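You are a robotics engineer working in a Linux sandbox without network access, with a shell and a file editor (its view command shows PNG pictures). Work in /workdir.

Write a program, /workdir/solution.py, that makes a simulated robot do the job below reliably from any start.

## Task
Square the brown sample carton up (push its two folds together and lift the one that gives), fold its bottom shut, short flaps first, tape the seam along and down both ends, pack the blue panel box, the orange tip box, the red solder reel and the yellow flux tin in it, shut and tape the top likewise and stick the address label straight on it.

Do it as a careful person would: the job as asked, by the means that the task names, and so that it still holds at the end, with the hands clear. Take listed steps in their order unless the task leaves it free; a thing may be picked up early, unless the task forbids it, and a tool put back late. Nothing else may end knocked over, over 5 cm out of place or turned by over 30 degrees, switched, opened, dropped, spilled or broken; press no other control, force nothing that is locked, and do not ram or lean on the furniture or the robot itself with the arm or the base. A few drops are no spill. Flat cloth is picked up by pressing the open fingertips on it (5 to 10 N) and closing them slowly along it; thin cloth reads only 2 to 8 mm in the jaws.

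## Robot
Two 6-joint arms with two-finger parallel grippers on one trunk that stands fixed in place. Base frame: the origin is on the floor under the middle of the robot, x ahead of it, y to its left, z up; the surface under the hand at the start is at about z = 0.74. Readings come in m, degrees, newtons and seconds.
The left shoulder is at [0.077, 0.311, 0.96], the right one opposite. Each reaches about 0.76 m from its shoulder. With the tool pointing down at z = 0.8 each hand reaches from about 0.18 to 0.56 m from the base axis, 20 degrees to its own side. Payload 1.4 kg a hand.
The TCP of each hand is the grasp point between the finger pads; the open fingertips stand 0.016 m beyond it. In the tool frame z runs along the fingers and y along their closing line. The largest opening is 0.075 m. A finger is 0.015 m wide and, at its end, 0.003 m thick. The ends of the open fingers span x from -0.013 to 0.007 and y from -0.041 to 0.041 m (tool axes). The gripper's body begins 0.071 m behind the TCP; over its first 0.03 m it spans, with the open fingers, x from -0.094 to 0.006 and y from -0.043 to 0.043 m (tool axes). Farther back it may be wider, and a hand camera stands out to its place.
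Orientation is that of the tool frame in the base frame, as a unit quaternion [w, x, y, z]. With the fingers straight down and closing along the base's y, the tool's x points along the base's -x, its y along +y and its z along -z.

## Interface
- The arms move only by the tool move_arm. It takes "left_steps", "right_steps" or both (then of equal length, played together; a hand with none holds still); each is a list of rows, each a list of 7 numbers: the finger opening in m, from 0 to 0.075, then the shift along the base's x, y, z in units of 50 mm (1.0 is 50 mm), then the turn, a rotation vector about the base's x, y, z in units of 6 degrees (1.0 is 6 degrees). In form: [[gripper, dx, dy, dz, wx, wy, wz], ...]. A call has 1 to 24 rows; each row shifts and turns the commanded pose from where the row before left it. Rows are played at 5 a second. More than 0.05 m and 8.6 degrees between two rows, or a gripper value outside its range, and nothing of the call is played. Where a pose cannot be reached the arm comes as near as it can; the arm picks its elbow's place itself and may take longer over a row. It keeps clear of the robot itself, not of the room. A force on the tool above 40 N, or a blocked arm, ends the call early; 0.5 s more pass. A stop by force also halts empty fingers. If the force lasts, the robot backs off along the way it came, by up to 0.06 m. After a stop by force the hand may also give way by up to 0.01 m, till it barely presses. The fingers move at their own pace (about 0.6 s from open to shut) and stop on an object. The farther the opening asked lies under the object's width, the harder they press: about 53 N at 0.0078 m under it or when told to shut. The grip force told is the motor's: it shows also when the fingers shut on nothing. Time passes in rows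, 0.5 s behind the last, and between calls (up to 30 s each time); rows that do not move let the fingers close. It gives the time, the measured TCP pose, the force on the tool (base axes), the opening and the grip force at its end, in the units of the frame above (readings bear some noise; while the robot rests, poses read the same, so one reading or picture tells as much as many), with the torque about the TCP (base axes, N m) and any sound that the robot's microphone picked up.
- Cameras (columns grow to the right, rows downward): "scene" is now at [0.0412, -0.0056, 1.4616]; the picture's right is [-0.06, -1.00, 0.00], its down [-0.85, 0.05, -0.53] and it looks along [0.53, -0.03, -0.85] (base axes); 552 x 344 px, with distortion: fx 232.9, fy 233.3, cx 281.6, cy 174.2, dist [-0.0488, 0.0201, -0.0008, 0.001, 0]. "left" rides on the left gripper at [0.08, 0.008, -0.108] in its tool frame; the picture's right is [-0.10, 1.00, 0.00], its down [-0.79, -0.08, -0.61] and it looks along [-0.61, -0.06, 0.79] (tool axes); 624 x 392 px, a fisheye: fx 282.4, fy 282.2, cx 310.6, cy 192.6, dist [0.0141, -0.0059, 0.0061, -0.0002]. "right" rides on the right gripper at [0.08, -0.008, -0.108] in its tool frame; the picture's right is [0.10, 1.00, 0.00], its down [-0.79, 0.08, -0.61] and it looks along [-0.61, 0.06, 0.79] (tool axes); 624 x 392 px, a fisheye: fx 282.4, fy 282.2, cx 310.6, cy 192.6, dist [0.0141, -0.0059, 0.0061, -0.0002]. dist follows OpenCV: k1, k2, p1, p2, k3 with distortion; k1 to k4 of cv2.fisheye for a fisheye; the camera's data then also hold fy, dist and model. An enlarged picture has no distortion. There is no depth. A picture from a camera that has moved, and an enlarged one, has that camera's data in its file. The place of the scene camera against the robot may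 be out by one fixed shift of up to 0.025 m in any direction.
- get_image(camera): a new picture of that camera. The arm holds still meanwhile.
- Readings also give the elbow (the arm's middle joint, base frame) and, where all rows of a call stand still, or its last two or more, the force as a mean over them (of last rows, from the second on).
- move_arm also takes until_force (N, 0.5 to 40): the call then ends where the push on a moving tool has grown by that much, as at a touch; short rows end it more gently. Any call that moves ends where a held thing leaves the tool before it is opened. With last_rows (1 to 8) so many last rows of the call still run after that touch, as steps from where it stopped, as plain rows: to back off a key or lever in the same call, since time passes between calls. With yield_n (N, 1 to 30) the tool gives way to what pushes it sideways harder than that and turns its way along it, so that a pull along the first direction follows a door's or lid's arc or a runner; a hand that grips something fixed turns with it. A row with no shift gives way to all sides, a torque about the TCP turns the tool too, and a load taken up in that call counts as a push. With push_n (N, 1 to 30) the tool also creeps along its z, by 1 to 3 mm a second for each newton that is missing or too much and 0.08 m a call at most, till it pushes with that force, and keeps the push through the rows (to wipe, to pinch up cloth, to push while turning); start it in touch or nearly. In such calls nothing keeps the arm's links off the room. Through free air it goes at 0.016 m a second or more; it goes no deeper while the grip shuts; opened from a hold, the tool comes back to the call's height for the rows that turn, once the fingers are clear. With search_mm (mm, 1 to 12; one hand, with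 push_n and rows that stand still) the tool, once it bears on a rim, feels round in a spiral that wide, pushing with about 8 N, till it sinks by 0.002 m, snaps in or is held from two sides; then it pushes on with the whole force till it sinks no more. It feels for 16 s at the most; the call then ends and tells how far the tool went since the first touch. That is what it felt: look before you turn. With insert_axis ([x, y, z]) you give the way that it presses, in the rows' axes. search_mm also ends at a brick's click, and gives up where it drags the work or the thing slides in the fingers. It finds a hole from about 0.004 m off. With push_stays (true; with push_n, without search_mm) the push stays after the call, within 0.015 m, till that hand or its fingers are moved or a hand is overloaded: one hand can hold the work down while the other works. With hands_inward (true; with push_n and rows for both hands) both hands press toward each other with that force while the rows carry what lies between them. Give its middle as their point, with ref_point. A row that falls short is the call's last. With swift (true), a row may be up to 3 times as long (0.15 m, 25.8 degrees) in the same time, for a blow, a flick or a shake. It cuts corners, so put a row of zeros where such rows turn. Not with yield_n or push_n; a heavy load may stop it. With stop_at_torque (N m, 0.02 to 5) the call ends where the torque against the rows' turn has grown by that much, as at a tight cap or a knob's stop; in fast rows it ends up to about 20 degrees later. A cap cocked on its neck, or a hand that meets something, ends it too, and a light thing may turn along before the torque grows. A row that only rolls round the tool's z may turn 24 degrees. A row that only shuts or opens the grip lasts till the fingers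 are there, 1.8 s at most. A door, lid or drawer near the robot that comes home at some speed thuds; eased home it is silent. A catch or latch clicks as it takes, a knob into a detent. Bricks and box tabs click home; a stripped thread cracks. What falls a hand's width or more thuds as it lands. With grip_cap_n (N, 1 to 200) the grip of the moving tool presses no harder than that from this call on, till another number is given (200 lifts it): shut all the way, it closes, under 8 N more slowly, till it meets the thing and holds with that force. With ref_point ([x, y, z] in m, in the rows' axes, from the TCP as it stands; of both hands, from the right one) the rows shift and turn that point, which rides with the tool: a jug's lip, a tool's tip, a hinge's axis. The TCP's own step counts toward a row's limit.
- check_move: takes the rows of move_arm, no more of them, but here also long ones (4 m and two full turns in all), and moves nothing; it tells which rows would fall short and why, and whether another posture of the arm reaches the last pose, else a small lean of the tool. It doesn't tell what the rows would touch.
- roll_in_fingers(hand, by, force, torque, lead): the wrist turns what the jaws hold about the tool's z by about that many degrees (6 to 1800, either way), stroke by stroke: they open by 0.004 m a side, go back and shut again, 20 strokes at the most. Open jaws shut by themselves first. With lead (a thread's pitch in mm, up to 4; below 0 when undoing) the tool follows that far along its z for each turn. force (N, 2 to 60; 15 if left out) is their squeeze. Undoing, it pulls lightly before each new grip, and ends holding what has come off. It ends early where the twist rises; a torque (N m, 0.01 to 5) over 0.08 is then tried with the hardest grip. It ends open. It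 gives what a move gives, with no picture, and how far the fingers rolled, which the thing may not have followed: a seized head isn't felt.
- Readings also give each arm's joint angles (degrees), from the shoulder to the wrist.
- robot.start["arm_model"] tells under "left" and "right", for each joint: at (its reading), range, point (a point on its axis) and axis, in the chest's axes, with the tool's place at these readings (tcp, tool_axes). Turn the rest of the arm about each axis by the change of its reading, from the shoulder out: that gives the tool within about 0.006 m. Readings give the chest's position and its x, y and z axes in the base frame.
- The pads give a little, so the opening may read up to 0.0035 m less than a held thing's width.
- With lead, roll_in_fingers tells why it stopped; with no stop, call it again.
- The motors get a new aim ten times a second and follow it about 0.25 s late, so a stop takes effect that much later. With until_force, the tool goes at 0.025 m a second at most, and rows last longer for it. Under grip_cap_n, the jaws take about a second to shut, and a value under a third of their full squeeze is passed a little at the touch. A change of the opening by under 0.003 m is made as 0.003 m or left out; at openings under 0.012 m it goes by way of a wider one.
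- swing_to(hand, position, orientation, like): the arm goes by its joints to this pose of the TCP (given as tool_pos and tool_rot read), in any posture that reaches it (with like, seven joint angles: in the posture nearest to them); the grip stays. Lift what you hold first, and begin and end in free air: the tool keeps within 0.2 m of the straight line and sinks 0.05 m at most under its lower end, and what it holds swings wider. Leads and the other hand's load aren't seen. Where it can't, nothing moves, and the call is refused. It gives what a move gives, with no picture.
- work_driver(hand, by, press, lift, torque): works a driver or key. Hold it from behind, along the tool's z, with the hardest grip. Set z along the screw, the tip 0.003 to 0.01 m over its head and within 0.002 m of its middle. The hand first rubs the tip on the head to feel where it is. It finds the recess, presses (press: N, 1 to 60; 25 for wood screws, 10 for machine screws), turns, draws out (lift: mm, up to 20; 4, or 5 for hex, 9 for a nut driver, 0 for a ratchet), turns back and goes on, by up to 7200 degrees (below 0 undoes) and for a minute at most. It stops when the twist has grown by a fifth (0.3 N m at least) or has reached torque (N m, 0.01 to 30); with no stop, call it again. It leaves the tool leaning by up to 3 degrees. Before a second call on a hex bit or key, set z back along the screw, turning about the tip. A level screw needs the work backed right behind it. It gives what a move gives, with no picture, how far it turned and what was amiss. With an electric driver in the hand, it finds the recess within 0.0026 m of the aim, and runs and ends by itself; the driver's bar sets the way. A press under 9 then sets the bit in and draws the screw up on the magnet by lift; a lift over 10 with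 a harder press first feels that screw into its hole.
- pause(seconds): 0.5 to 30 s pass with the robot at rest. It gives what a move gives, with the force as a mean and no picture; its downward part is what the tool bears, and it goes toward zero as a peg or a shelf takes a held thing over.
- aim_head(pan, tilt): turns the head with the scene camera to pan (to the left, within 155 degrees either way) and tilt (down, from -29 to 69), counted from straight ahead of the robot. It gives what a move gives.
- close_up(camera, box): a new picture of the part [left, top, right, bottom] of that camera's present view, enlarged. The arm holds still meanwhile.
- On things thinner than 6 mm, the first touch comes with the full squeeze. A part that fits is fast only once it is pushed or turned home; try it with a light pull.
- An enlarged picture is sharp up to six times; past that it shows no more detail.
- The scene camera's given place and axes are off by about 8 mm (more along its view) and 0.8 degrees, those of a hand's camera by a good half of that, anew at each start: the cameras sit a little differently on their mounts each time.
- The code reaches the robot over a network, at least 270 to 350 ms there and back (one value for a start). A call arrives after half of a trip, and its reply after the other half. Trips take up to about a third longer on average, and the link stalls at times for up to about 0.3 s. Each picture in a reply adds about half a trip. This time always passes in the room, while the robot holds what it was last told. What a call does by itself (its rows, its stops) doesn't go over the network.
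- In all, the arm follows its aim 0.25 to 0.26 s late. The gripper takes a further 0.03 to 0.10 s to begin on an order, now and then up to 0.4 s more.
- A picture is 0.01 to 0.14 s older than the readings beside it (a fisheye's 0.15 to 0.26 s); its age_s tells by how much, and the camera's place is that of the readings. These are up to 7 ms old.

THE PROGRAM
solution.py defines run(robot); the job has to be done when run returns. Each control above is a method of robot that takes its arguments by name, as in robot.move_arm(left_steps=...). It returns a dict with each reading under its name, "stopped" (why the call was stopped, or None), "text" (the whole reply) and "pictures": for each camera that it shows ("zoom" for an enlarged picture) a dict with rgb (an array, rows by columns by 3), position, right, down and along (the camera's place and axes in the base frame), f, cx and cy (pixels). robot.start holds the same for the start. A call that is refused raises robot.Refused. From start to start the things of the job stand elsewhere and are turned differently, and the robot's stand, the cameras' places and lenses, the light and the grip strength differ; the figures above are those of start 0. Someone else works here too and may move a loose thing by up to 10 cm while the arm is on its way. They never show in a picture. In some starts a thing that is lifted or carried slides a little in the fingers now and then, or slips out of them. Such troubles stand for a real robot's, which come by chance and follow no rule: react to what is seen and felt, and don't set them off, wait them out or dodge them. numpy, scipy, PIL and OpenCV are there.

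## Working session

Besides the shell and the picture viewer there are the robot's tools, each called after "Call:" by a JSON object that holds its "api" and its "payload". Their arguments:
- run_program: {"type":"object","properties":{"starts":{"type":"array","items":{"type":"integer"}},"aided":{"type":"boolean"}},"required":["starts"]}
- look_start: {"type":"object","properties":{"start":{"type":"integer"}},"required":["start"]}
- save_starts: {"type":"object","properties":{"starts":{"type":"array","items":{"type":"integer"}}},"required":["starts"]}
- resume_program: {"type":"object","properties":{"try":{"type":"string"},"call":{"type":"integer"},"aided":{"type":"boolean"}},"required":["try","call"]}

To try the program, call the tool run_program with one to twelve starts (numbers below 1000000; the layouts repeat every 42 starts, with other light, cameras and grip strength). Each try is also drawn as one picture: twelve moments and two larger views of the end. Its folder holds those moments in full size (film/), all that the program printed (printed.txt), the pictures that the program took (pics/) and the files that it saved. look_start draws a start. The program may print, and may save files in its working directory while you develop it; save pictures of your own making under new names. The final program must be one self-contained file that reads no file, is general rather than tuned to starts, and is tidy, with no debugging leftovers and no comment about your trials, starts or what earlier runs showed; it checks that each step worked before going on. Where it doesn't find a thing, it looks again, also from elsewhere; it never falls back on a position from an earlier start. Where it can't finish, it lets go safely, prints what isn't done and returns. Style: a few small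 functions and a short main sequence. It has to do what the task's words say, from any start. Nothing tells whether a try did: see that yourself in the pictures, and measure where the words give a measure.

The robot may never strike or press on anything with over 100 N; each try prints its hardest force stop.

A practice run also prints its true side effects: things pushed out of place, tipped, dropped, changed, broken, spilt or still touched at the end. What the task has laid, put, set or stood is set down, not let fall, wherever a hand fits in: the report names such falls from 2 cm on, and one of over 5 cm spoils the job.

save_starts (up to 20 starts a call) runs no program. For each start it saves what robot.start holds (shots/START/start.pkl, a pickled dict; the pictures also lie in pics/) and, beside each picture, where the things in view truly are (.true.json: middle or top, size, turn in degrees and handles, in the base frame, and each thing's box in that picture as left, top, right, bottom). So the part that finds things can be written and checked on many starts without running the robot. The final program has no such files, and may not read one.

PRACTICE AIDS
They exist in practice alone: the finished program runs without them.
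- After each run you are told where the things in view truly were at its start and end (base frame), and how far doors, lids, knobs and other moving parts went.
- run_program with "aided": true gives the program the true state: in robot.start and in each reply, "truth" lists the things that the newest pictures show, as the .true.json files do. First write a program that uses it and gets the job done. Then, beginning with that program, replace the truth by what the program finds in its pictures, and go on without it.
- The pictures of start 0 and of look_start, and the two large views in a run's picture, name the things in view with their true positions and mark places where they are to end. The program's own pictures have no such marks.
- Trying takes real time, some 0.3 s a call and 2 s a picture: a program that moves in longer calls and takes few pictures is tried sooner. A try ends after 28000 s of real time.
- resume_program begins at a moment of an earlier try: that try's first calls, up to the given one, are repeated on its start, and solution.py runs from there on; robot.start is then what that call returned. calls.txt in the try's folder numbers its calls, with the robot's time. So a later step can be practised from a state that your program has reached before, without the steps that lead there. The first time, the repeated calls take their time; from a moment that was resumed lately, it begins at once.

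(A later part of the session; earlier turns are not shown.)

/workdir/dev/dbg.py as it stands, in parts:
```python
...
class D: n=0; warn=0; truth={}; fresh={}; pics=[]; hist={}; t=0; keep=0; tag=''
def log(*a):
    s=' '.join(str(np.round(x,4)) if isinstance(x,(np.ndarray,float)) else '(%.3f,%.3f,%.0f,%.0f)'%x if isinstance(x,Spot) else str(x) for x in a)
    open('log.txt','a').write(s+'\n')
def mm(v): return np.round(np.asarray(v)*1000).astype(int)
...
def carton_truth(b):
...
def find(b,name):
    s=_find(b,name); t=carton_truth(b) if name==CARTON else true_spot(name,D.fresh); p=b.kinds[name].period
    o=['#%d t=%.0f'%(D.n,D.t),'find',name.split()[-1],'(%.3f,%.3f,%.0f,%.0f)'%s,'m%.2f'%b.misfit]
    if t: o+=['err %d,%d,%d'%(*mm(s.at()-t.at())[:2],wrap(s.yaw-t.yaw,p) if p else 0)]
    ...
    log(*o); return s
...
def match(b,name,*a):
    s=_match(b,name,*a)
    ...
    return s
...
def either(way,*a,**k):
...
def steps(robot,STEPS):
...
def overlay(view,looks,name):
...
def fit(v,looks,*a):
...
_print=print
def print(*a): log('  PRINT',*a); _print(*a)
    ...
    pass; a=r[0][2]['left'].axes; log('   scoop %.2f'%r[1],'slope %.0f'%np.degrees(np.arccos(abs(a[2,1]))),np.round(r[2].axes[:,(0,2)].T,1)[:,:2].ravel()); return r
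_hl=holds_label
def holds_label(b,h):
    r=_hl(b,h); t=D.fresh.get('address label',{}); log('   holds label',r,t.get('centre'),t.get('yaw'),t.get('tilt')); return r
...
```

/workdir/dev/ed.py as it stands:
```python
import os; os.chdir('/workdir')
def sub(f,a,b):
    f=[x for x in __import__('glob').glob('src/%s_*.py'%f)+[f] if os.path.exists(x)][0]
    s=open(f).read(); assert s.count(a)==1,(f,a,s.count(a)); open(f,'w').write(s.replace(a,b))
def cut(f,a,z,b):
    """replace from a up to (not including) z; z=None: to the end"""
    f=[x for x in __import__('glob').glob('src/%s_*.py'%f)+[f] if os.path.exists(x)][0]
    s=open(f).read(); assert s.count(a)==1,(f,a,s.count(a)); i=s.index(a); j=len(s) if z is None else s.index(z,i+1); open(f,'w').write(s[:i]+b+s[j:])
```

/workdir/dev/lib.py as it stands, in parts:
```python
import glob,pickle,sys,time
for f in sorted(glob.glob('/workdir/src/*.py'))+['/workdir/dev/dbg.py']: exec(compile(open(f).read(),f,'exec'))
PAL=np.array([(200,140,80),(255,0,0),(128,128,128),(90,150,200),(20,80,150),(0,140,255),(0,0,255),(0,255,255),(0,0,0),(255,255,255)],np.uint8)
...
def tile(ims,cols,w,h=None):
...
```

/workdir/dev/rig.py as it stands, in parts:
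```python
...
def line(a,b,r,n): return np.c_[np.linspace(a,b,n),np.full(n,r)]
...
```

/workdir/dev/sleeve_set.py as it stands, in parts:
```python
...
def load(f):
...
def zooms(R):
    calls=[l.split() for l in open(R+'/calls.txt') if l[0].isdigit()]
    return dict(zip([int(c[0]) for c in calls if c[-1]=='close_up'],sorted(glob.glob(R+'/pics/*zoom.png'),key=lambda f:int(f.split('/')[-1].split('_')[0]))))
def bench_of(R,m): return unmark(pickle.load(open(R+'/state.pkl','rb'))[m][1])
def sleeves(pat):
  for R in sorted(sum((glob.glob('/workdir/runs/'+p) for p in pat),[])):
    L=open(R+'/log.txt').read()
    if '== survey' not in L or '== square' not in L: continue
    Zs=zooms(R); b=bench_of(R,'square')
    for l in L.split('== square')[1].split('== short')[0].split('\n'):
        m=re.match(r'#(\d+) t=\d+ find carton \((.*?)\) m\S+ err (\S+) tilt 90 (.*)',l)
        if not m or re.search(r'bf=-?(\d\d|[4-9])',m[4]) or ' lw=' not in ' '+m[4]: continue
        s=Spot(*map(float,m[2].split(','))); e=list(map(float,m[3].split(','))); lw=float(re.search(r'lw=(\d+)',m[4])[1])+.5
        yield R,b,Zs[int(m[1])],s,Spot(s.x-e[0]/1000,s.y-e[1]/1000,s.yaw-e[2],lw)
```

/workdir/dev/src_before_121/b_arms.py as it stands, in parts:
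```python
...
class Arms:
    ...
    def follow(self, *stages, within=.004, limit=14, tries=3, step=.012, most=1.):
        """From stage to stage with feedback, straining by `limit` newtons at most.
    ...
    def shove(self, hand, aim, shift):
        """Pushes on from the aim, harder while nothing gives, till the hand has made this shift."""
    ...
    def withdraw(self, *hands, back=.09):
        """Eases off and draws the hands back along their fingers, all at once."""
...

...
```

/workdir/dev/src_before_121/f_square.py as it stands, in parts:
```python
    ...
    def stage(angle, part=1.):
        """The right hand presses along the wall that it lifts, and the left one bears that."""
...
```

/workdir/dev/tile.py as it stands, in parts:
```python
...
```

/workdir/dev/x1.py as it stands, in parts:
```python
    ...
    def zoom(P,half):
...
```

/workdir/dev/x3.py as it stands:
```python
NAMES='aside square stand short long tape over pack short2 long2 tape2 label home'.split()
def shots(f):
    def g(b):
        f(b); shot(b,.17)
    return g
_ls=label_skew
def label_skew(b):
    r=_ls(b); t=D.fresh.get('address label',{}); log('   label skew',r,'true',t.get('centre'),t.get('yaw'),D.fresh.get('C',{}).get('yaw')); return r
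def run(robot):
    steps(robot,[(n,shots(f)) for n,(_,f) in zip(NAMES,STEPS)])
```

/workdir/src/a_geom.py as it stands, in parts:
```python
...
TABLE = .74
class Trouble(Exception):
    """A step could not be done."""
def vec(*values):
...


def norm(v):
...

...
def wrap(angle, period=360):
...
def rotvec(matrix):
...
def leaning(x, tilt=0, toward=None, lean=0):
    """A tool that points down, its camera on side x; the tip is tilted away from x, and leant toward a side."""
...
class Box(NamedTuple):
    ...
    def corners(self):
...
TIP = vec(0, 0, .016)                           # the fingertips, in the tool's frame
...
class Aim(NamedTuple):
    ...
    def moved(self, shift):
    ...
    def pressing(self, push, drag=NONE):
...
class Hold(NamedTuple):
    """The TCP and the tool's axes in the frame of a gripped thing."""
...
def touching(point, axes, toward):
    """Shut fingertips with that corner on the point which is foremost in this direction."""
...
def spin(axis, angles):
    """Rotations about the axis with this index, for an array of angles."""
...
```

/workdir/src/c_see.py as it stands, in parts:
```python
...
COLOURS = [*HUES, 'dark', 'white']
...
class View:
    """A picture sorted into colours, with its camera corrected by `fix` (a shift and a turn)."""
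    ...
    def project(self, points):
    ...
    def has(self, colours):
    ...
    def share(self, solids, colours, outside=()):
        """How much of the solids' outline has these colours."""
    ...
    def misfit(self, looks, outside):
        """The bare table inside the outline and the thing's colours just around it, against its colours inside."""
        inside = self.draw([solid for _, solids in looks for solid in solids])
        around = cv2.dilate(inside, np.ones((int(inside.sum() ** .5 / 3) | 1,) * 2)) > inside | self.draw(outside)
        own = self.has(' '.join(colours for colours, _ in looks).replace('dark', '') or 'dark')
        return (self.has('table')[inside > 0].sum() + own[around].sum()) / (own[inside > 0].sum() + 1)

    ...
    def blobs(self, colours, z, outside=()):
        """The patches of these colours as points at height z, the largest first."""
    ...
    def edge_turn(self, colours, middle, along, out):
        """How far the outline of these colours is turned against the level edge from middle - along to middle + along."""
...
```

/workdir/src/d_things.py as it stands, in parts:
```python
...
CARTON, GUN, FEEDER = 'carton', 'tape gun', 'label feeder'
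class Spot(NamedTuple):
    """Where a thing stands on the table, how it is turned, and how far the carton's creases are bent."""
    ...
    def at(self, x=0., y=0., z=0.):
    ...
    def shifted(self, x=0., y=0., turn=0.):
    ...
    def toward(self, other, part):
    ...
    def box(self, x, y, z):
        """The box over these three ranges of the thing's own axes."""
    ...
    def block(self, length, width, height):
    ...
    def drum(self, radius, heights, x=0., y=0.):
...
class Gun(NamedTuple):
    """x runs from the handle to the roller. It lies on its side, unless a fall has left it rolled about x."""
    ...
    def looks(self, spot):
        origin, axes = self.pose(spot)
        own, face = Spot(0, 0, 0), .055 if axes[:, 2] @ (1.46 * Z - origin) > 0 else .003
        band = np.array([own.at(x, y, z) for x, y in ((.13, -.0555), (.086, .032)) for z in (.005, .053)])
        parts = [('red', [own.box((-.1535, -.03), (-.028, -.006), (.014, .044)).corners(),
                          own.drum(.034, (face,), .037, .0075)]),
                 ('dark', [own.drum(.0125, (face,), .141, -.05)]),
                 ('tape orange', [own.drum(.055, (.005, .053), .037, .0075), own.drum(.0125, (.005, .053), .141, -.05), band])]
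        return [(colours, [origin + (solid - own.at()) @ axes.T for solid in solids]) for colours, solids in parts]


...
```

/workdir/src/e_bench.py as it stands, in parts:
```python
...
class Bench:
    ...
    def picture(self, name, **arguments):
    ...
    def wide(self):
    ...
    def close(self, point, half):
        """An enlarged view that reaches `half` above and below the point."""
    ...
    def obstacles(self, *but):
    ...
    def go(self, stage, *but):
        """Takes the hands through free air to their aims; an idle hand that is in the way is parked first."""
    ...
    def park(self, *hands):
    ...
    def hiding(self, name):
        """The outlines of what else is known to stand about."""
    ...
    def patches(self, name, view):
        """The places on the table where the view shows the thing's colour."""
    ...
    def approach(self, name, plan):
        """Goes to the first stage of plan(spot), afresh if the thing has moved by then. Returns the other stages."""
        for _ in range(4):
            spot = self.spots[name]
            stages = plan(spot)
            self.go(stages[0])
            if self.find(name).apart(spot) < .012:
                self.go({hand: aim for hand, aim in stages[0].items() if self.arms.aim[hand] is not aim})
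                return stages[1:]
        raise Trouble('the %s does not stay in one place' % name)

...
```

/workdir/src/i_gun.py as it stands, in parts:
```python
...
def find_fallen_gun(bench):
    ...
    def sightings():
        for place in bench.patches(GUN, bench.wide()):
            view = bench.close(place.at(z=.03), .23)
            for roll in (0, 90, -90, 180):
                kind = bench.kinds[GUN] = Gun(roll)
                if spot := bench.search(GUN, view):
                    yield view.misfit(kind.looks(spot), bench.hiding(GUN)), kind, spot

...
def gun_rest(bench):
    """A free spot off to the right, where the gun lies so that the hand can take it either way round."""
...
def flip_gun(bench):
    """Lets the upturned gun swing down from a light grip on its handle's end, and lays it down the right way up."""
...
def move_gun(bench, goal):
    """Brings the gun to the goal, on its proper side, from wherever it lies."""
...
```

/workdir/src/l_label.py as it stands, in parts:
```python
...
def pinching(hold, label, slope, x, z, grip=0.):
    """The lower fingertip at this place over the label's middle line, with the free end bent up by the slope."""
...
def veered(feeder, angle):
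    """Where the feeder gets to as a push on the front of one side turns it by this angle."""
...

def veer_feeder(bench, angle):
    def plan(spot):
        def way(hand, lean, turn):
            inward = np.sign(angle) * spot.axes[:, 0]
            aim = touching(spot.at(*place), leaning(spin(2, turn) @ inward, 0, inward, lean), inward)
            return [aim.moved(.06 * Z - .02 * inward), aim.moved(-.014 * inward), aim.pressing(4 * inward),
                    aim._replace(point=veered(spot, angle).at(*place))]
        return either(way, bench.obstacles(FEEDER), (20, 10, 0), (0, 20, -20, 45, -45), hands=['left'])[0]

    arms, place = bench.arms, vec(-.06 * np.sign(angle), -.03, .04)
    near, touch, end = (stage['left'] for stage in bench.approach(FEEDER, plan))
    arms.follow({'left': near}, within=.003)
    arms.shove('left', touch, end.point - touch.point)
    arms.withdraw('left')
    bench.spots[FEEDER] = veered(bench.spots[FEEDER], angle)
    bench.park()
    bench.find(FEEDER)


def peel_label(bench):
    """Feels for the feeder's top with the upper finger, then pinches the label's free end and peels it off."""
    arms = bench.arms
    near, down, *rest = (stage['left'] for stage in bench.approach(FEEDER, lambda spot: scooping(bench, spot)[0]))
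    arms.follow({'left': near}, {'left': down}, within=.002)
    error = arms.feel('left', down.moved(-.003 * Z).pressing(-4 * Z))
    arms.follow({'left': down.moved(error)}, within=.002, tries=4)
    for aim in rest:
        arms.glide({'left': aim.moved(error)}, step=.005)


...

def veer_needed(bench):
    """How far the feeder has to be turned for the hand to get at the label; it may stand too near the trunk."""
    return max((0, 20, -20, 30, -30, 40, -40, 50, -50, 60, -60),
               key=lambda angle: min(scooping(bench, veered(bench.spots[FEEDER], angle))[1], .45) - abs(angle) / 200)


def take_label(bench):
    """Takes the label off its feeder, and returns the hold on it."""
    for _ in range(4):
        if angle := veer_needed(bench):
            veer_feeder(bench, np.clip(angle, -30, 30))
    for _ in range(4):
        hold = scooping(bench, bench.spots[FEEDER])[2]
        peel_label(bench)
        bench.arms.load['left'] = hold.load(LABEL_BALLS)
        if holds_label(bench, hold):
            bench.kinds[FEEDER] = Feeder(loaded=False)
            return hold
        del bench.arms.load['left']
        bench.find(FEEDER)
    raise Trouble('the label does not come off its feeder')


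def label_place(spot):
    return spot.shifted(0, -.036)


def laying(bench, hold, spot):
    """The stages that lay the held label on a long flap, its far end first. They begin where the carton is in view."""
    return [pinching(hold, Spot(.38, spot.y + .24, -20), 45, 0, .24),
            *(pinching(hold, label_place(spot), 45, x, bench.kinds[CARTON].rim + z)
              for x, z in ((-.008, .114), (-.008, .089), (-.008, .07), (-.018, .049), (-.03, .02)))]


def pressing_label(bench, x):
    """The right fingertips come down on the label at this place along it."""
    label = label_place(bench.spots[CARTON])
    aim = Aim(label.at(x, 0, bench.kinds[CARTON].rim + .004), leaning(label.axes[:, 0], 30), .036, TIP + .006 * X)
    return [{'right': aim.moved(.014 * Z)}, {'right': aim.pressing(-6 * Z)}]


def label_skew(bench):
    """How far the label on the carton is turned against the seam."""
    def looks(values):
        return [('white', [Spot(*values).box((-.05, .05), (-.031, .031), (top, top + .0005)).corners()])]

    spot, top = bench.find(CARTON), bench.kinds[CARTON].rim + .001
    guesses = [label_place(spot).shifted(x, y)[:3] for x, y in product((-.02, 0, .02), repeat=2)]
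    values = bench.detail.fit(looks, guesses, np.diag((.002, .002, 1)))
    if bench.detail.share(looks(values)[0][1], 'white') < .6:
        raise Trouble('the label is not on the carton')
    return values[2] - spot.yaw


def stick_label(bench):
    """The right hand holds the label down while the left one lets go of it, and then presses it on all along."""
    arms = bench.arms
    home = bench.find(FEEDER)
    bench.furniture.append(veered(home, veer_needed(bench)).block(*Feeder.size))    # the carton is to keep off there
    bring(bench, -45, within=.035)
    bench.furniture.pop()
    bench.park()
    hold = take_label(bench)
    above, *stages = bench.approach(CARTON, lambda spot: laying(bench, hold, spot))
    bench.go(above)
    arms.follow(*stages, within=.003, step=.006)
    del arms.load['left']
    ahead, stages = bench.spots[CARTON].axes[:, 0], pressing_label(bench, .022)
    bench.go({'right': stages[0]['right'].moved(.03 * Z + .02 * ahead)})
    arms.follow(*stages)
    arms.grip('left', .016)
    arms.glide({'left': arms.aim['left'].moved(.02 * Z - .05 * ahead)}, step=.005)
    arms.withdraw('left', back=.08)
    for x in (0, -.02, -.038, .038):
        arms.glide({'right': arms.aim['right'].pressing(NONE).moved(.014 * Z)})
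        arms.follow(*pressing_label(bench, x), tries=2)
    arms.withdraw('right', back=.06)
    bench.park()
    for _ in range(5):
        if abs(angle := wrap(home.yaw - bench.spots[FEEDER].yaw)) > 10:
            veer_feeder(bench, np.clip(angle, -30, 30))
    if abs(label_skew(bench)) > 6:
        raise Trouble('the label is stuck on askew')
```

View /workdir/view/t.png

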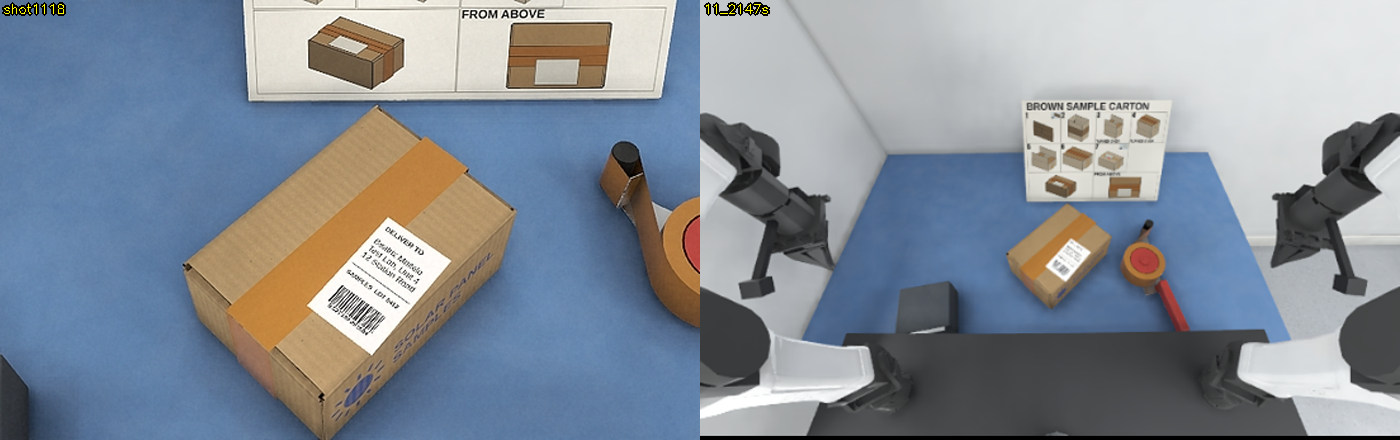

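```bash
cd /workdir; cat > /tmp/e.py <<'E'
exec(open('/workdir/dev/ed.py').read())
cut('l','def veer_feeder(','def peel_label(','''def push_feeder(bench, goal):
    """Pushes on the front of one side, which turns the feeder as it goes, and takes that place toward the goal."""
    def plan(spot):
        def way(hand, lean, turn):
            inward = sense * spot.axes[:, 0]
            aim = touching(spot.at(*place), leaning(spin(2, turn) @ inward, 0, inward, lean), inward)
            shift = goal.at(*place) - aim.point
            return [aim.moved(.06 * Z - .02 * inward), aim.moved(-.014 * inward), aim.pressing(4 * inward),
                    aim.moved(shift / max(1, norm(shift) / .075))]
        return either(way, bench.obstacles(FEEDER), (20, 10, 0), (0, 20, -20, 45, -45), hands=['left'])[0]

    arms, start = bench.arms, bench.spots[FEEDER]
    sense = np.sign((goal.at() - start.at()) @ start.axes[:, 0])
    place = vec(-.06 * sense, -.035, .04)
    near, touch, end = (stage['left'] for stage in bench.approach(FEEDER, plan))
    arms.follow({'left': near}, within=.003)
    arms.shove('left', touch, end.point - touch.point)
    arms.withdraw('left')
    bench.spots[FEEDER] = start.toward(goal, norm(end.point - touch.point) / norm(goal.at(*place) - touch.point))
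    bench.park()
    bench.find(FEEDER)


''')
cut('l','def holds_label(','def veer_needed(','''def label_seen(bench, spot, height, tilts):
    """Where the last enlarged view shows the label near this spot of its held end, or None."""
    def looks(values):
        end = Spot(*values[:3])
        axes = end.axes @ spin(1, np.clip(values[3], *tilts))
        return [('white', [Box(end.at(z=height) + .032 * axes[:, 0], vec(.05, .031, 0), axes).corners()])]

    view, board = bench.detail, [bench.furniture[1].corners()]
    guesses = [(*spot.shifted(x, y)[:3], np.mean(tilts)) for x, y in product((-.02, 0, .02), repeat=2)]
    values = view.fit(looks, guesses, np.diag((.002, .002, 1, 2)), board)
    return Spot(*values[:3]) if view.share(looks(values)[0][1], 'white', board) > .35 else None


def label_in_hand(bench, hold):
    """Shows the held label to the scene camera. Returns the hold as it is seen to be, or None."""
    shown, height = Spot(.37, -.02, -45), .21
    bench.go(pinching(hold, shown, 20, 0, height))
    bench.arms.follow(pinching(hold, shown, 20, 0, height), within=.002)
    bench.close(shown.at(.03, 0, height), .1)
    if seen := label_seen(bench, shown, height, (10, 45)):
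        turn = spin(2, shown.yaw - seen.yaw)
        return Hold(turn @ (hold.tcp - Y * ((seen.at() - shown.at()) @ shown.axes[:, 1])), turn @ hold.axes)


''')
sub('l','''            veer_feeder(bench, np.clip(angle, -30, 30))
    for _ in range(4):''','''            push_feeder(bench, veered(bench.spots[FEEDER], np.clip(angle, -30, 30)))
    for _ in range(4):''')
sub('l','''        if holds_label(bench, hold):
''','''        if hold := label_in_hand(bench, hold):
''')
sub('l','spot.shifted(0, -.036)','spot.shifted(0, -.037)')
cut('l','def label_skew(','def stick_label(','''def label_skew(bench):
    """How far the label on the carton is turned against the seam."""
    spot = bench.find(CARTON)
    if seen := label_seen(bench, label_place(spot).shifted(-.032), bench.kinds[CARTON].rim + .001, (0, 0)):
        return seen.yaw - spot.yaw
    raise Trouble('the label is not on the carton')


''')
sub('l','''    for _ in range(5):
        if abs(angle := wrap(home.yaw - bench.spots[FEEDER].yaw)) > 10:
            veer_feeder(bench, np.clip(angle, -30, 30))
''','''    for _ in range(4):
        if abs((home.at() - bench.spots[FEEDER].at()) @ bench.spots[FEEDER].axes[:, 0]) > .015:
            push_feeder(bench, home)
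''')
cut('dev/dbg.py','_hl=holds_label','_ffg=','''_hl=label_in_hand
def label_in_hand(b,h):
    r=_hl(b,h); t=D.fresh.get('address label',{}); cv2.imwrite('label%d.png'%D.n,b.detail.picture['rgb'][...,::-1])
    log('   label skew in hand',r and (np.round(np.degrees(rotvec(h.axes@r.axes.T))[2],1),mm((h.tcp+h.axes@TIP)-(r.tcp+r.axes@TIP))[1]),t.get('centre'),t.get('yaw',0)+135,t.get('tilt')); return r
''')
E
python3 /tmp/e.py; python3 - <<'E'
exec(open('/workdir/dev/ed.py').read())
cut('dev/x3.py','_ls=','def run(','''_ls=label_skew
def label_skew(b):
    r=_ls(b); t=D.fresh.get('address label'); c=carton_truth(b)
    log('   label skew',r,*(['true',mm((vec(*t['centre'])-c.at())@b.spots[CARTON].axes),'%.1f'%wrap(t['yaw']-D.fresh['C']['yaw'],90)] if t and c else [])); return r
''')
E
dev/res "110_start8:tape2" dev/x3.py
```

```text
runs/110_start8 tape2 call 962
22:06:10
```

Call:
{"api": "resume_program", "payload": {"try": "110_start8", "call": 962, "aided": true}}

```text
start 8: the program ran to its end; ended at 2083 s after 136 calls; force stops 0; side effects: none; picture: runs/122_start8/film.png
truly, at the start (base frame, m): blue panel box middle [0.54, 0.332, 0.759], turned -57.0 degrees; brown sample carton inside top [0.267, 0.156, 0.818], turned -106.0 degrees; orange tip box middle [0.258, -0.423, 0.752], turned -114.0 degrees; red solder reel middle [0.389, 0.353, 0.756], turned -101.0 degrees; yellow flux tin middle [0.466, -0.479, 0.755], turned 55.0 degrees; address label middle [0.235, 0.345, 0.815], turned -88.0 degrees; brown sample carton left wall middle [0.317, 0.178, 0.748], turned to 2.0 degrees (shut 90.0, open 0.0); red tape gun middle [0.319, -0.256, 0.769], turned 10.0 degrees; label feeder middle [0.268, 0.346, 0.777], turned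 -88.0 degrees; brown sample carton left bottom flap middle [0.237, 0.201, 0.748], turned to 0.0 degrees (shut 90.0, open 0.0); brown sample carton left top flap middle [0.396, 0.156, 0.748], turned to 0.0 degrees (shut 90.0, open 0.0); brown sample carton front bottom flap middle [0.224, 0.168, 0.742], turned to 0.0 degrees (shut 90.0, open 0.0); brown sample carton front top flap middle [0.39, 0.121, 0.742], turned to 0.0 degrees (shut 90.0, open 0.0); brown sample carton back wall middle [0.266, 0.0, 0.751], turned to 178.0 degrees (shut 90.0, open 0.0); brown sample carton back bottom flap middle [0.183, 0.024, 0.751], turned to 0.0 degrees (shut 90.0, open 0.0); brown sample carton back top flap middle [0.349, -0.023, 0.751], turned to 0.0 degrees (shut 90.0, open 0.0)
truly, at the end (base frame, m): brown sample carton middle [0.435, 0.044, 0.79], turned -46.0 degrees; address label middle [0.335, -0.026, 0.841], turned -132.0 degrees; label feeder middle [0.261, 0.336, 0.777], turned -83.0 degrees; red tape gun middle [0.324, -0.25, 0.769], turned 13.0 degrees; brown sample carton left wall middle [0.302, 0.07, 0.79], turned to 89.9 degrees (shut 90.0, open 0.0); brown sample carton back wall middle [0.326, -0.064, 0.79], turned to 90.1 degrees (shut 90.0, open 0.0); brown sample carton left top flap middle [0.329, 0.043, 0.834], turned to 89.7 degrees (shut 90.0, open 0.0); brown sample carton back top flap middle [0.353, -0.037, 0.838], turned to 89.5 degrees (shut 90.0, open 0.0); brown sample carton right top flap middle [0.432, -0.062, 0.834], turned to 89.7 degrees (shut 90.0, open 0.0); brown sample carton right wall middle [0.458, -0.09, 0.79], turned to 89.9 degrees (shut 90.0, open 0.0)
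truly, parts that move: brown sample carton left wall turns from 90 (shut) to 0 (open) degrees: 2 at the start, 2 to 89.9 on the way, 89.9 at the end; brown sample carton left bottom flap turns from 90 (shut) to 0 (open) degrees: 0 at the start, 0 to 0 on the way, 0 at the end; brown sample carton left top flap turns from 90 (shut) to 0 (open) degrees: 0 at the start, 0 to 89.7 on the way, 89.7 at the end; brown sample carton front bottom flap turns from 90 (shut) to 0 (open) degrees: 0 at the start, 0 to 0 on the way, 0 at the end; brown sample carton front top flap turns from 90 (shut) to 0 (open) degrees: 0 at the start, 0 to 89.9 on the way, 89.8 at the end; brown sample carton back wall turns from 90 (shut) to 0 (open) degrees: 178 at the start, 90.1 to 178 on the way, 90.1 at the end; brown sample carton back bottom flap turns from 90 (shut) to 0 (open) degrees: 0 at the start, 0 to 0 on the way, 0 at the end; brown sample carton back top flap turns from 90 (shut) to 0 (open) degrees: 0 at the start, 0 to 89.7 on the way, 89.5 at the end
```

```bash
cd /workdir; R=$(ls -d runs/* | tail -1); dev/lg ${R#runs/} - 70 | grep -v 'find carton'; python3 dev/tile.py view/t.png 2 600 $R/label*.png $(ls $R/shot*.png | head -1)
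```

```text
runs/122_start8
#964 t=0 find feeder (0.263,0.349,-87,0) m0.05 err -5,3,0
#979 t=1890 find feeder (0.263,0.349,-87,0) m0.05 err -5,3,0
#996 t=1914 find feeder (0.276,0.292,-58,0) m0.04 err -4,2,0
 scoop 0.50 slope 69 [-0.5 0.9 0.9 0.5]
 scoop 0.50 slope 69 [-0.5 0.9 0.9 0.5]
 no match label feeder m1.08
 no match label feeder m0.86
#1001 t=1919 find feeder (0.275,0.292,-61,0) m0.08 err -5,2,-2
 label skew in hand (np.float64(1.0), np.int64(-4)) [0.371, -0.034, 0.946] 4.0 27
#1059 t=2024 find feeder (0.277,0.292,-58,0) m0.24 err -3,2,0
#1074 t=2047 find feeder (0.256,0.338,-82,0) m0.02 err -5,2,1
 label skew 3.0 true [-21 -43 101] 4.0
== label call 1076 t=2047
#1078 t=2052 find gun (0.384,-0.366,65,0) m0.01 err -1,0,0
 handle seen 7
#1095 t=2078 find gun (0.322,-0.249,14,0) m0.02 err -2,1,1
== home call 1098 t=2082
real 268 sim 2082 calls 1098
```

View /workdir/view/t.png

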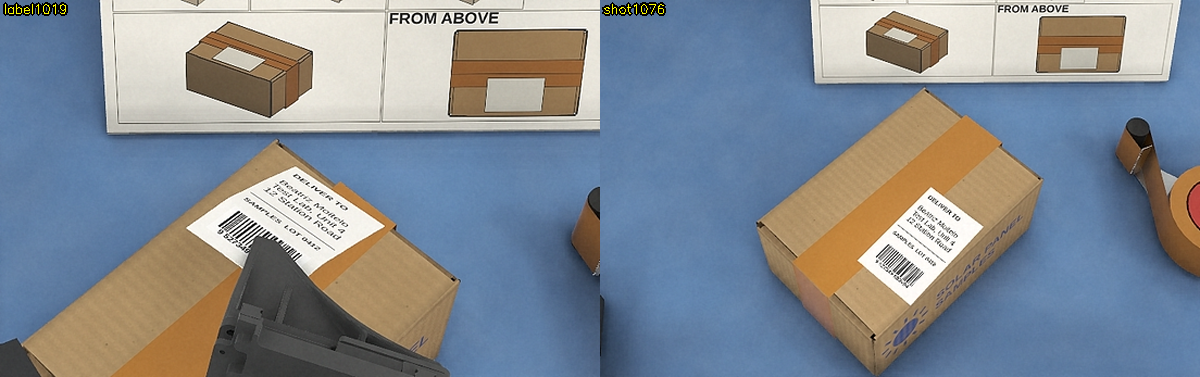

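```bash
cd /workdir; cat > /tmp/t.py <<'E'
exec(open('/workdir/dev/sleeve_set.py').read())
for R,n,shown in (('122_start8',1019,Spot(.37,-.02,-45)),):
    R='/workdir/runs/'+R; b=bench_of(R,'label'); Zs=zooms(R); 
    fs=sorted(glob.glob(R+'/pics/*zoom.png'),key=lambda f:int(f.split('/')[-1].split('_')[0]))
    ref=cv2.imread(R+'/label%d.png'%n)[...,::-1]
    f=[f for f in fs if load(f)['rgb'].shape==ref.shape and (load(f)['rgb']==ref).all()][0]
    v=View(load(f),b.tables['scene'],b.fix)
    for h in (.16,.17,.18):
        P=v.blobs('white',TABLE+h,[b.furniture[1].corners()])
        p=(np.vstack(P)-shown.at())@shown.axes; far=np.percentile(p[:,0],99); e=p[p[:,0]>far-.012]
        mid=np.mean(np.percentile(e[:,1],(2,98)))
        print(h,[len(x) for x in P],far,mid,np.ptp(np.percentile(e[:,1],(1,99))),v.edge_turn('white',shown.at(far,mid,h),.027*shown.axes[:,1],shown.axes[:,0]))
E
python3 /tmp/t.py
```

```text
0.16 [8432, 7114, 887] 0.2960623961183602 -0.007856953208483786 0.0344764758376904 16.50495706138175
0.17 [8432, 7114, 887] 0.2862552722095828 -0.011905264835628985 0.03431289972444337 15.915494309189546
0.18 [8432, 7114, 887] 0.27644814830080566 -0.01591812960067898 0.03409289624510493 14.468631190172315
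```

```bash
cd /workdir; sed -i 's/p=(np.vstack(P)-shown.at())@shown.axes;/p=(np.vstack(P)-shown.at())@shown.axes; p=p[(abs(p[:,0]-.03)<.08)\&(abs(p[:,1])<.06)];/' /tmp/t.py; python3 /tmp/t.py
```

```text
0.16 [8432, 7114, 887] 0.10536700549429162 0.044396998457587905 0.023548259304100698 None
0.17 [8432, 7114, 887] 0.10531550064128109 0.03288632691569278 0.023372677500733 None
0.18 [8432, 7114, 887] 0.1048068400855042 0.022524134226741356 0.022526187304571545 None
```

```bash
cd /workdir; cat >> /tmp/t.py <<'E'
    im=v.picture['rgb'][...,::-1].copy(); m=v.has('white'); im[m]=(0,255,0)
    for q in b.furniture[1].corners(): cv2.circle(im,tuple(int(x) for x in v.project(q)),4,(0,0,255),-1)
    cv2.polylines(im,[cv2.convexHull(v.project(b.furniture[1].corners()).astype(np.int32))],True,(0,0,255),1)
    cv2.polylines(im,[cv2.convexHull(v.project(shown.box((0,.08),(-.031,.031),(.17,.17)).corners()).astype(np.int32))],True,(255,0,0),1)
    cv2.imwrite('/workdir/view/t.png',im); print(im.shape)
E
python3 /tmp/t.py | tail -1
```

```text
(347, 552, 3)
```

View /workdir/view/t.png

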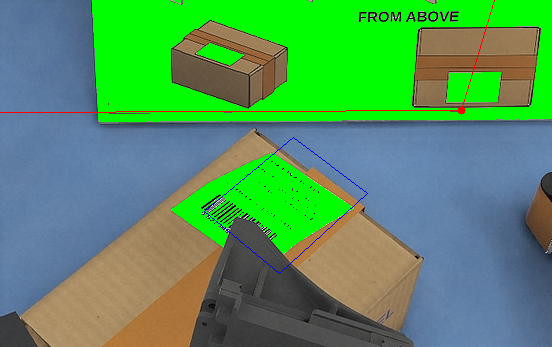

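```bash
cd /workdir; sed -i 's/p=(np.vstack(P)-shown.at())@shown.axes; p=p\[.*06)\];/p=(P[1]-shown.at())@shown.axes;/' /tmp/t.py; python3 /tmp/t.py
```

```text
0.16 [8432, 7114, 887] 0.30001072336567286 -0.008411129531405364 0.028610926623086466 10.6103295394597
0.17 [8432, 7114, 887] 0.290133570440347 -0.012433034333167047 0.02832656807901739 10.6103295394597
0.18 [8432, 7114, 887] 0.2802564175150212 -0.01638421611188487 0.02853924770725235 10.6103295394597
(347, 552, 3)
```

```bash
cd /workdir; sed -i 's/p=(P\[1\]-shown/p=(P[0]-shown/' /tmp/t.py; python3 /tmp/t.py
```

```text
0.16 [8432, 7114, 887] 0.06933573473630257 0.005029468672660596 0.06447831583896982 3.7292187646042176
0.17 [8432, 7114, 887] 0.06354992013838108 0.0008001568731903046 0.06338156009716303 3.7292187646042176
0.18 [8432, 7114, 887] 0.05776410554045969 -0.003421967098651219 0.06228110765740348 3.7448221903975405
(347, 552, 3)
```

```bash
cd /workdir; cat > /tmp/e.py <<'E'
exec(open('/workdir/dev/ed.py').read())
cut('l','def label_seen(','def veer_needed(','''def label_place(spot):
    return spot.shifted(0, -.037)


def label_edge(bench, spot, height):
    """The middle of the far edge of the label that reaches out from this spot, in the last enlarged view; or None."""
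    view = bench.detail
    x, y, _ = ((np.vstack([spot.at(), *view.blobs('white', TABLE + height)]) - spot.at()) @ spot.axes).T
    near = (abs(x - .045) < .06) & (abs(y) < .052)
    if near.sum() > 500:
        far = np.percentile(x[near], 99)
        edge = spot.shifted(far, np.mean(np.percentile(y[near & (x > far - .012)], (2, 98))))
        return edge.shifted(turn=view.edge_turn('white', edge.at(z=height), .027 * spot.axes[:, 1], spot.axes[:, 0]) or 0)


def label_in_hand(bench, hold):
    """Shows the label over its place to the scene camera. Returns the hold as it is seen to be, or None."""
    def plan(spot):
        return [pinching(hold, Spot(.38, spot.y + .24, -20), 45, 0, .24), pinching(hold, label_place(spot), 20, -.025, height)]

    height = bench.kinds[CARTON].rim + .09
    stage, = bench.approach(CARTON, plan)
    bench.go(stage)
    bench.arms.follow(stage, within=.002)
    shown = label_place(bench.spots[CARTON]).shifted(-.025)
    bench.close(shown.at(.03, 0, height), .1)
    if edge := label_edge(bench, shown, height - .022):         # it droops
        aside, turn = (edge.shifted(-.065).at() - shown.at()) @ shown.axes[:, 1], shown.axes @ edge.axes.T
        return Hold(turn @ (hold.tcp - aside * Y), turn @ hold.axes)


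''')
cut('l','''def label_place(spot):
    return spot.shifted(0, -.037)


def laying(''','def pressing_label(','''def laying(bench, hold):
    """The stages that lay the held label on a long flap, its far end first."""
    return [pinching(hold, label_place(bench.spots[CARTON]), 45, x, bench.kinds[CARTON].rim + z)
            for x, z in ((.009, .114), (.009, .089), (.009, .07), (-.001, .049), (-.013, .02))]


''')
cut('l','''    if seen := label_seen(''','''    raise Trouble('the label is not on''','''    if edge := label_edge(bench, label_place(spot).shifted(-.03), bench.kinds[CARTON].rim + .001):
        return edge.yaw - spot.yaw
''')
sub('l','''    above, *stages = bench.approach(CARTON, lambda spot: laying(bench, hold, spot))
    bench.go(above)
    arms.follow(*stages, within=.003, step=.006)
''','''    arms.follow(*laying(bench, hold), within=.003, step=.006)
''')
sub('l','pressing_label(bench, .022)','pressing_label(bench, .036)')
sub('l','for x in (0, -.02, -.038, .038):','for x in (.015, -.005, -.025, -.04):')
E
python3 /tmp/e.py; cat > dev/y1.py <<'E'
def t1(b):
    b.gun_rest=gun_rest(b); move_gun(b,b.gun_rest)
    s=b.spots[GUN]; b.spots[GUN]=s.shifted(0,-.034)
    flip_gun(b)
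    move_gun(b,b.gun_rest)
def run(robot): steps(robot,[('survey',0),('t',t1)])
E
dev/res "110_start0:survey" dev/y1.py
```

```text
runs/110_start0 survey call 32
22:13:41
```

Call:
{"api": "resume_program", "payload": {"try": "110_start0", "call": 32, "aided": true}}

```text
start 0: the program ran to its end; ended at 142 s after 42 calls; force stops 0; side effects: none; picture: runs/123_start0/film.png
truly, at the start (base frame, m): brown sample carton middle [0.383, 0.045, 0.742], turned -84.0 degrees; blue panel box middle [0.605, 0.133, 0.759], turned -42.0 degrees; brown sample carton inside top [0.341, 0.041, 0.818], turned -84.0 degrees; orange tip box middle [0.675, -0.425, 0.752], turned 100.0 degrees; red solder reel middle [0.546, 0.259, 0.756], turned 84.0 degrees; yellow flux tin middle [0.498, -0.507, 0.755], turned 174.0 degrees; address label middle [0.324, 0.3, 0.815], turned -103.0 degrees; label feeder middle [0.356, 0.293, 0.777], turned -103.0 degrees; red tape gun middle [0.419, -0.306, 0.769], turned 10.0 degrees; brown sample carton right bottom flap middle [0.32, -0.148, 0.744], turned to -0.0 degrees (shut 90.0, open 0.0); brown sample carton back bottom flap middle [0.313, -0.113, 0.751], turned to 0.0 degrees (shut 90.0, open 0.0); brown sample carton right wall middle [0.402, -0.139, 0.744], turned to 2.0 degrees (shut 90.0, open 0.0)
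truly, at the end (base frame, m): brown sample carton middle [0.383, 0.045, 0.742], turned -84.0 degrees; blue panel box middle [0.605, 0.133, 0.759], turned -42.0 degrees; brown sample carton inside top [0.341, 0.041, 0.818], turned -84.0 degrees; orange tip box middle [0.675, -0.425, 0.752], turned 100.0 degrees; red solder reel middle [0.546, 0.259, 0.756], turned 84.0 degrees; yellow flux tin middle [0.498, -0.507, 0.755], turned 174.0 degrees; address label middle [0.324, 0.3, 0.815], turned -103.0 degrees; label feeder middle [0.356, 0.293, 0.777], turned -103.0 degrees; red tape gun middle [0.314, -0.545, 0.767], turned 48.0 degrees; brown sample carton right bottom flap middle [0.32, -0.148, 0.744], turned to -0.0 degrees (shut 90.0, open 0.0); brown sample carton back bottom flap middle [0.313, -0.113, 0.751], turned to 0.0 degrees (shut 90.0, open 0.0); brown sample carton right wall middle [0.402, -0.139, 0.744], turned to 2.0 degrees (shut 90.0, open 0.0); brown sample carton back wall middle [0.399, -0.104, 0.751], turned to 178.0 degrees (shut 90.0, open 0.0); brown sample carton left bottom flap middle [0.297, 0.071, 0.748], turned to 0.0 degrees (shut 90.0, open 0.0); brown sample carton left wall middle [0.379, 0.08, 0.748], turned to 2.0 degrees (shut 90.0, open 0.0); brown sample carton front bottom flap middle [0.297, 0.036, 0.742], turned to 0.0 degrees (shut 90.0, open 0.0)
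truly, parts that move: brown sample carton right bottom flap turns from 90 (shut) to 0 (open) degrees: -0 at the start, -0 to -0 on the way, -0 at the end; brown sample carton back bottom flap turns from 90 (shut) to 0 (open) degrees: 0 at the start, 0 to 0 on the way, 0 at the end; brown sample carton right wall turns from 90 (shut) to 0 (open) degrees: 2 at the start, 2 to 2 on the way, 2 at the end; brown sample carton back wall turns from 90 (shut) to 0 (open) degrees: 178 at the start, 178 to 178 on the way, 178 at the end; brown sample carton left bottom flap turns from 90 (shut) to 0 (open) degrees: 0 at the start, 0 to 0 on the way, 0 at the end; brown sample carton left wall turns from 90 (shut) to 0 (open) degrees: 2 at the start, 2 to 2 on the way, 2 at the end; brown sample carton front bottom flap turns from 90 (shut) to 0 (open) degrees: 0 at the start, 0 to 0 on the way, 0 at the end; brown sample carton back top flap turns from 90 (shut) to 0 (open) degrees: 0 at the start, 0 to 0 on the way, 0 at the end
```

```bash
cd /workdir; R=$(ls -d runs/* | tail -1); dev/lg ${R#runs/} - 70 | grep -v 'find carton'; python3 dev/tile.py view/t.png 3 500 $R/film/0[6-9]*.png $R/gun*.png
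```

```text
runs/123_start0
#35 t=54 find gun (0.415,-0.300,10,0) m0.04 err -4,6,0
 handle seen -11
#49 t=77 find gun (0.280,-0.516,52,0) m0.02 err -4,10,0
 no match tape gun m0.65
 no match tape gun m1.09
 no match tape gun m0.37
 no match tape gun m1.11
 no match tape gun m0.65
 no match tape gun m1.34
 no match tape gun m0.30
 no match tape gun m1.19
 flip_gun(b)
 find_fallen_gun(bench)
 _ffg(b); t=D.fresh.get('red tape gun',{}); log(' PRINT fallen gun',b.kinds[GUN],b.spots[GUN],t.get('centre'),t.get('yaw'),t.get('tilt'))
<run_path>.Trouble: the tape gun is lost
real 104 sim 140 calls 74
```

View /workdir/view/t.png

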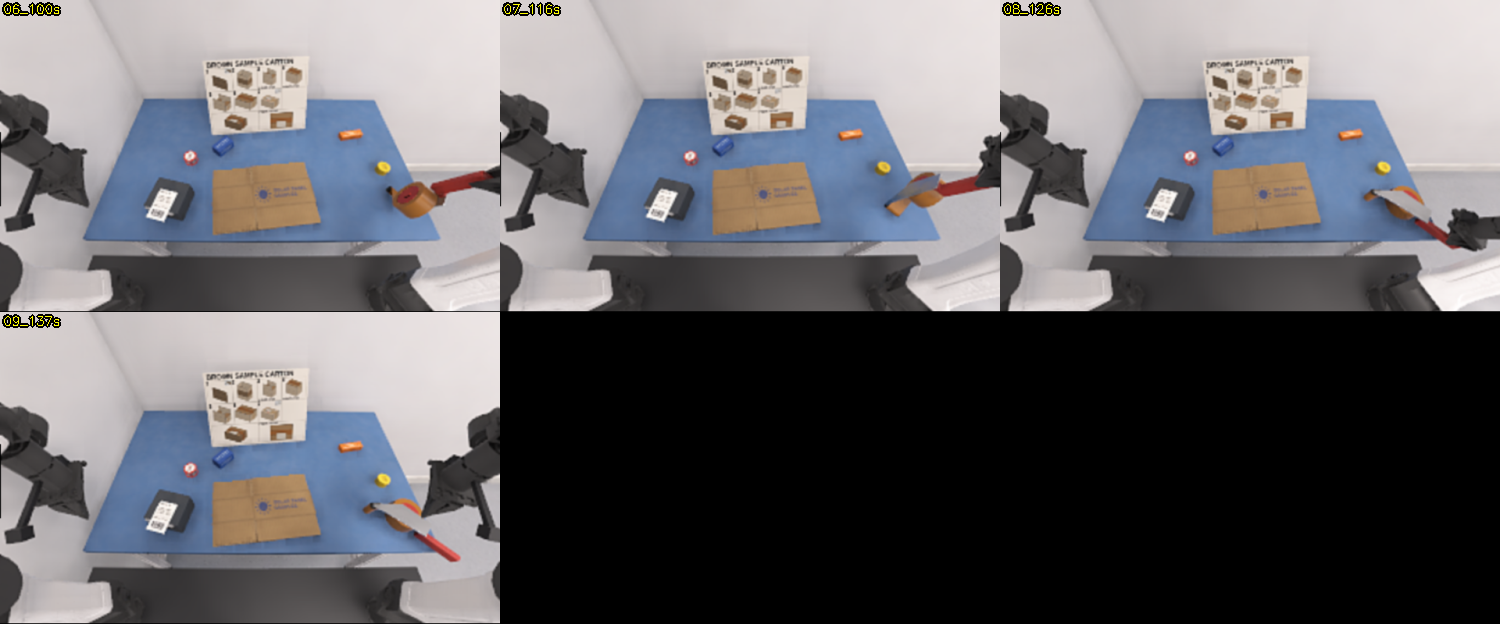

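```bash
cd /workdir; cat > /tmp/t.py <<'E'
exec(open('/workdir/dev/sleeve_set.py').read())
R='/workdir/runs/123_start0'; b=bench_of('/workdir/runs/110_start0','survey')
f=sorted(glob.glob(R+'/pics/*zoom.png'),key=lambda f:int(f.split('/')[-1].split('_')[0]))[-1]
v=View(load(f),b.tables['scene'],b.fix); s=Spot(.310,-.535,48)
xs,ys=np.meshgrid(np.arange(-.18,.18,.0005),np.arange(-.09,.09,.0005))
P=s.at(z=.055)+xs[...,None]*s.axes[:,0]-ys[...,None]*s.axes[:,1]
px=v.project(P).astype(np.float32); im=cv2.remap(v.picture['rgb'][...,::-1].copy(),px,None,cv2.INTER_LINEAR)
c=cv2.remap(v.colour.astype(np.uint8),px,None,cv2.INTER_NEAREST); print({COLOURS[i]:int(n) for i,n in enumerate(np.bincount(c[120:200,380:520].ravel()))})
for x in range(-150,151,50): cv2.line(im,(360+2*x,0),(360+2*x,359),(0,255,0),1)
for y in (-50,0,50): cv2.line(im,(0,180+2*y),(719,180+2*y),(0,255,0),1)
cv2.imwrite('/workdir/view/t.png',im)
E
python3 /tmp/t.py
```

```text
{'table': 0, 'blue': 0, 'sheen': 0, 'grey': 12, 'card': 0, 'tape': 0, 'orange': 0, 'red': 0, 'pink': 0, 'yellow': 0, 'dark': 0, 'white': 11188}
```

View /workdir/view/t.png

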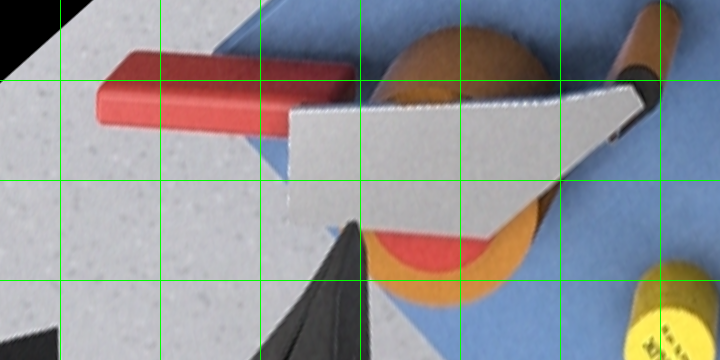

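```bash
cd /workdir; cat > /tmp/e.py <<'E'
exec(open('/workdir/dev/ed.py').read())
cut('d','''        own, face = Spot(0, 0, 0), .055''','''        return [(colours, [origin''','''        own, front = Spot(0, 0, 0), axes[:, 2] @ (1.46 * Z - origin) > 0
        band = np.array([own.at(x, y, z) for x, y in ((.13, -.0555), (.086, .032)) for z in (.005, .053)])
        plate = np.array([own.at(x, y) for x, y in ((-.035, -.035), (-.035, .024), (.064, .028), (.141, -.042))])
        parts = [('white grey', [plate])] * (not front) + [
            ('red', [own.box((-.1535, -.03), (-.028, -.006), (.014, .044)).corners(), own.drum(.034, (.055 * front,), .037, .0075)]),
            ('dark', [own.drum(.0125, (.054 * front,), .141, -.05)]),
            ('tape orange', [own.drum(.055, (.005, .053), .037, .0075), own.drum(.0125, (.005, .053), .141, -.05), band])]
''')
sub('c',"""        own = self.has(' '.join(colours for colours, _ in looks).replace('dark', '') or 'dark')
""","""        colours = set(' '.join(colours for colours, _ in looks).split())
        own = self.has(' '.join(colours - {'dark', 'grey', 'white'} or colours - {'dark'} or colours))
""")
cut('i','''        for place in bench.patches(GUN, bench.wide()):''','''                    yield view.misfit''','''        for patch in bench.wide().blobs('red', TABLE + .04, bench.hiding(GUN))[:3]:
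            view = bench.close(np.median(patch, 0), .25)
            guesses = [Spot(*np.median(patch, 0)[:2], yaw).shifted(ahead) for yaw in range(0, 360, 15) for ahead in (-.037, .09)]
            for roll in (0, 90, -90, 180):
                kind = bench.kinds[GUN] = Gun(roll)
                if spot := bench.match(GUN, view, guesses):
''')
E
python3 /tmp/e.py; cat > /tmp/t.py <<'E'
exec(open('/workdir/dev/sleeve_set.py').read())
log=lambda *a:None
ims=[]
for R,S,m in (('123_start0','110_start0','survey'),('110_start9','110_start9','long2')):
  R='/workdir/runs/'+R; b=bench_of('/workdir/runs/'+S,m); b.spots.pop(GUN)
  key=lambda f:int(f.split('/')[-1].split('_')[0])
  w=View(load(sorted(glob.glob(R+'/pics/*scene.png'),key=key)[-1]),b.tables['scene'],b.fix)
  w0=View(load(sorted(glob.glob('/workdir/runs/'+S+'/pics/*scene.png'),key=key)[3]),b.tables['scene'],b.fix)
  b.drawings=[1.2*p-.2*p.mean(0) for p in w0.blobs('card tape orange',TABLE,[Spot(b.back-.5,0,0).block(1,2,0).corners()])]
  v=View(load(sorted(glob.glob(R+'/pics/*zoom.png'),key=key)[-1]),b.tables['scene'],b.fix)
  best=[]
  for patch in w.blobs('red', TABLE + .04, b.hiding(GUN))[:3]:
    guesses = [Spot(*np.median(patch, 0)[:2], yaw).shifted(ahead) for yaw in range(0, 360, 15) for ahead in (-.037, .09)]
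    for roll in (0,90,-90,180):
        k=b.kinds[GUN]=Gun(roll); t=time.time(); s=b.match(GUN,v,guesses); _print(R[-8:],roll,s and '(%.3f,%.3f,%.0f)'%s[:3],'%.2f'%b.misfit,s and '%.2f'%v.misfit(k.looks(s),b.hiding(GUN)),'%.1fs'%(time.time()-t))
        if s: best.append((v.misfit(k.looks(s),b.hiding(GUN)),k,s))
  if best: _,k,s=min(best); ims.append(overlay(v,k.looks(s)))
tile(ims,2,600)
E
python3 /tmp/t.py
```

```text
3_start0 0 (0.138,-0.650,206) 0.17 0.17 0.4s
3_start0 90 None 0.58 None 0.2sTraceback (most recent call last):
  File "/tmp/t.py", line 15, in <module>
    k=b.kinds[GUN]=Gun(roll); t=time.time(); s=b.match(GUN,v,guesses); _print(R[-8:],roll,s and '(%.3f,%.3f,%.0f)'%s[:3],'%.2f'%b.misfit,s and '%.2f'%v.misfit(k.looks(s),b.hiding(GUN)),'%.1fs'%(time.time()-t))
                                               ~~~~~~~^^^^^^^^^^^^^^^
  File "/workdir/dev/dbg.py", line 164, in m2
    s=_m2(b,name,view,g)
  File "/workdir/dev/dbg.py", line 79, in match
    s=_match(b,name,*a)
  File "/workdir/src/e_bench.py", line 117, in match
    spot = spot_of(view.fit(lambda values: kind.looks(spot_of(values)), guesses, np.array(moves), hiding))
                   ~~~~~~~~^^^^^^^^^^^^^^^^^^^^^^^^^^^^^^^^^^^^^^^^^^^^^^^^^^^^^^^^^^^^^^^^^^^^^^^^^^^^^^
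  File "/workdir/dev/dbg.py", line 146, in fit
    r=_fit(v,looks,*a)
  File "/workdir/src/c_see.py", line 131, in fit
    guesses = sorted((vec(*guess) for guess in guesses), key=score)[-4:]
              ~~~~~~^^^^^^^^^^^^^^^^^^^^^^^^^^^^^^^^^^^^^^^^^^^^^^^
  File "/workdir/src/c_see.py", line 116, in score
    total += cv2.mean(worth[colours], mask)[0] * cv2.countNonZero(mask)
                      ~~~~~^^^^^^^^^
KeyError: 'white grey'
```

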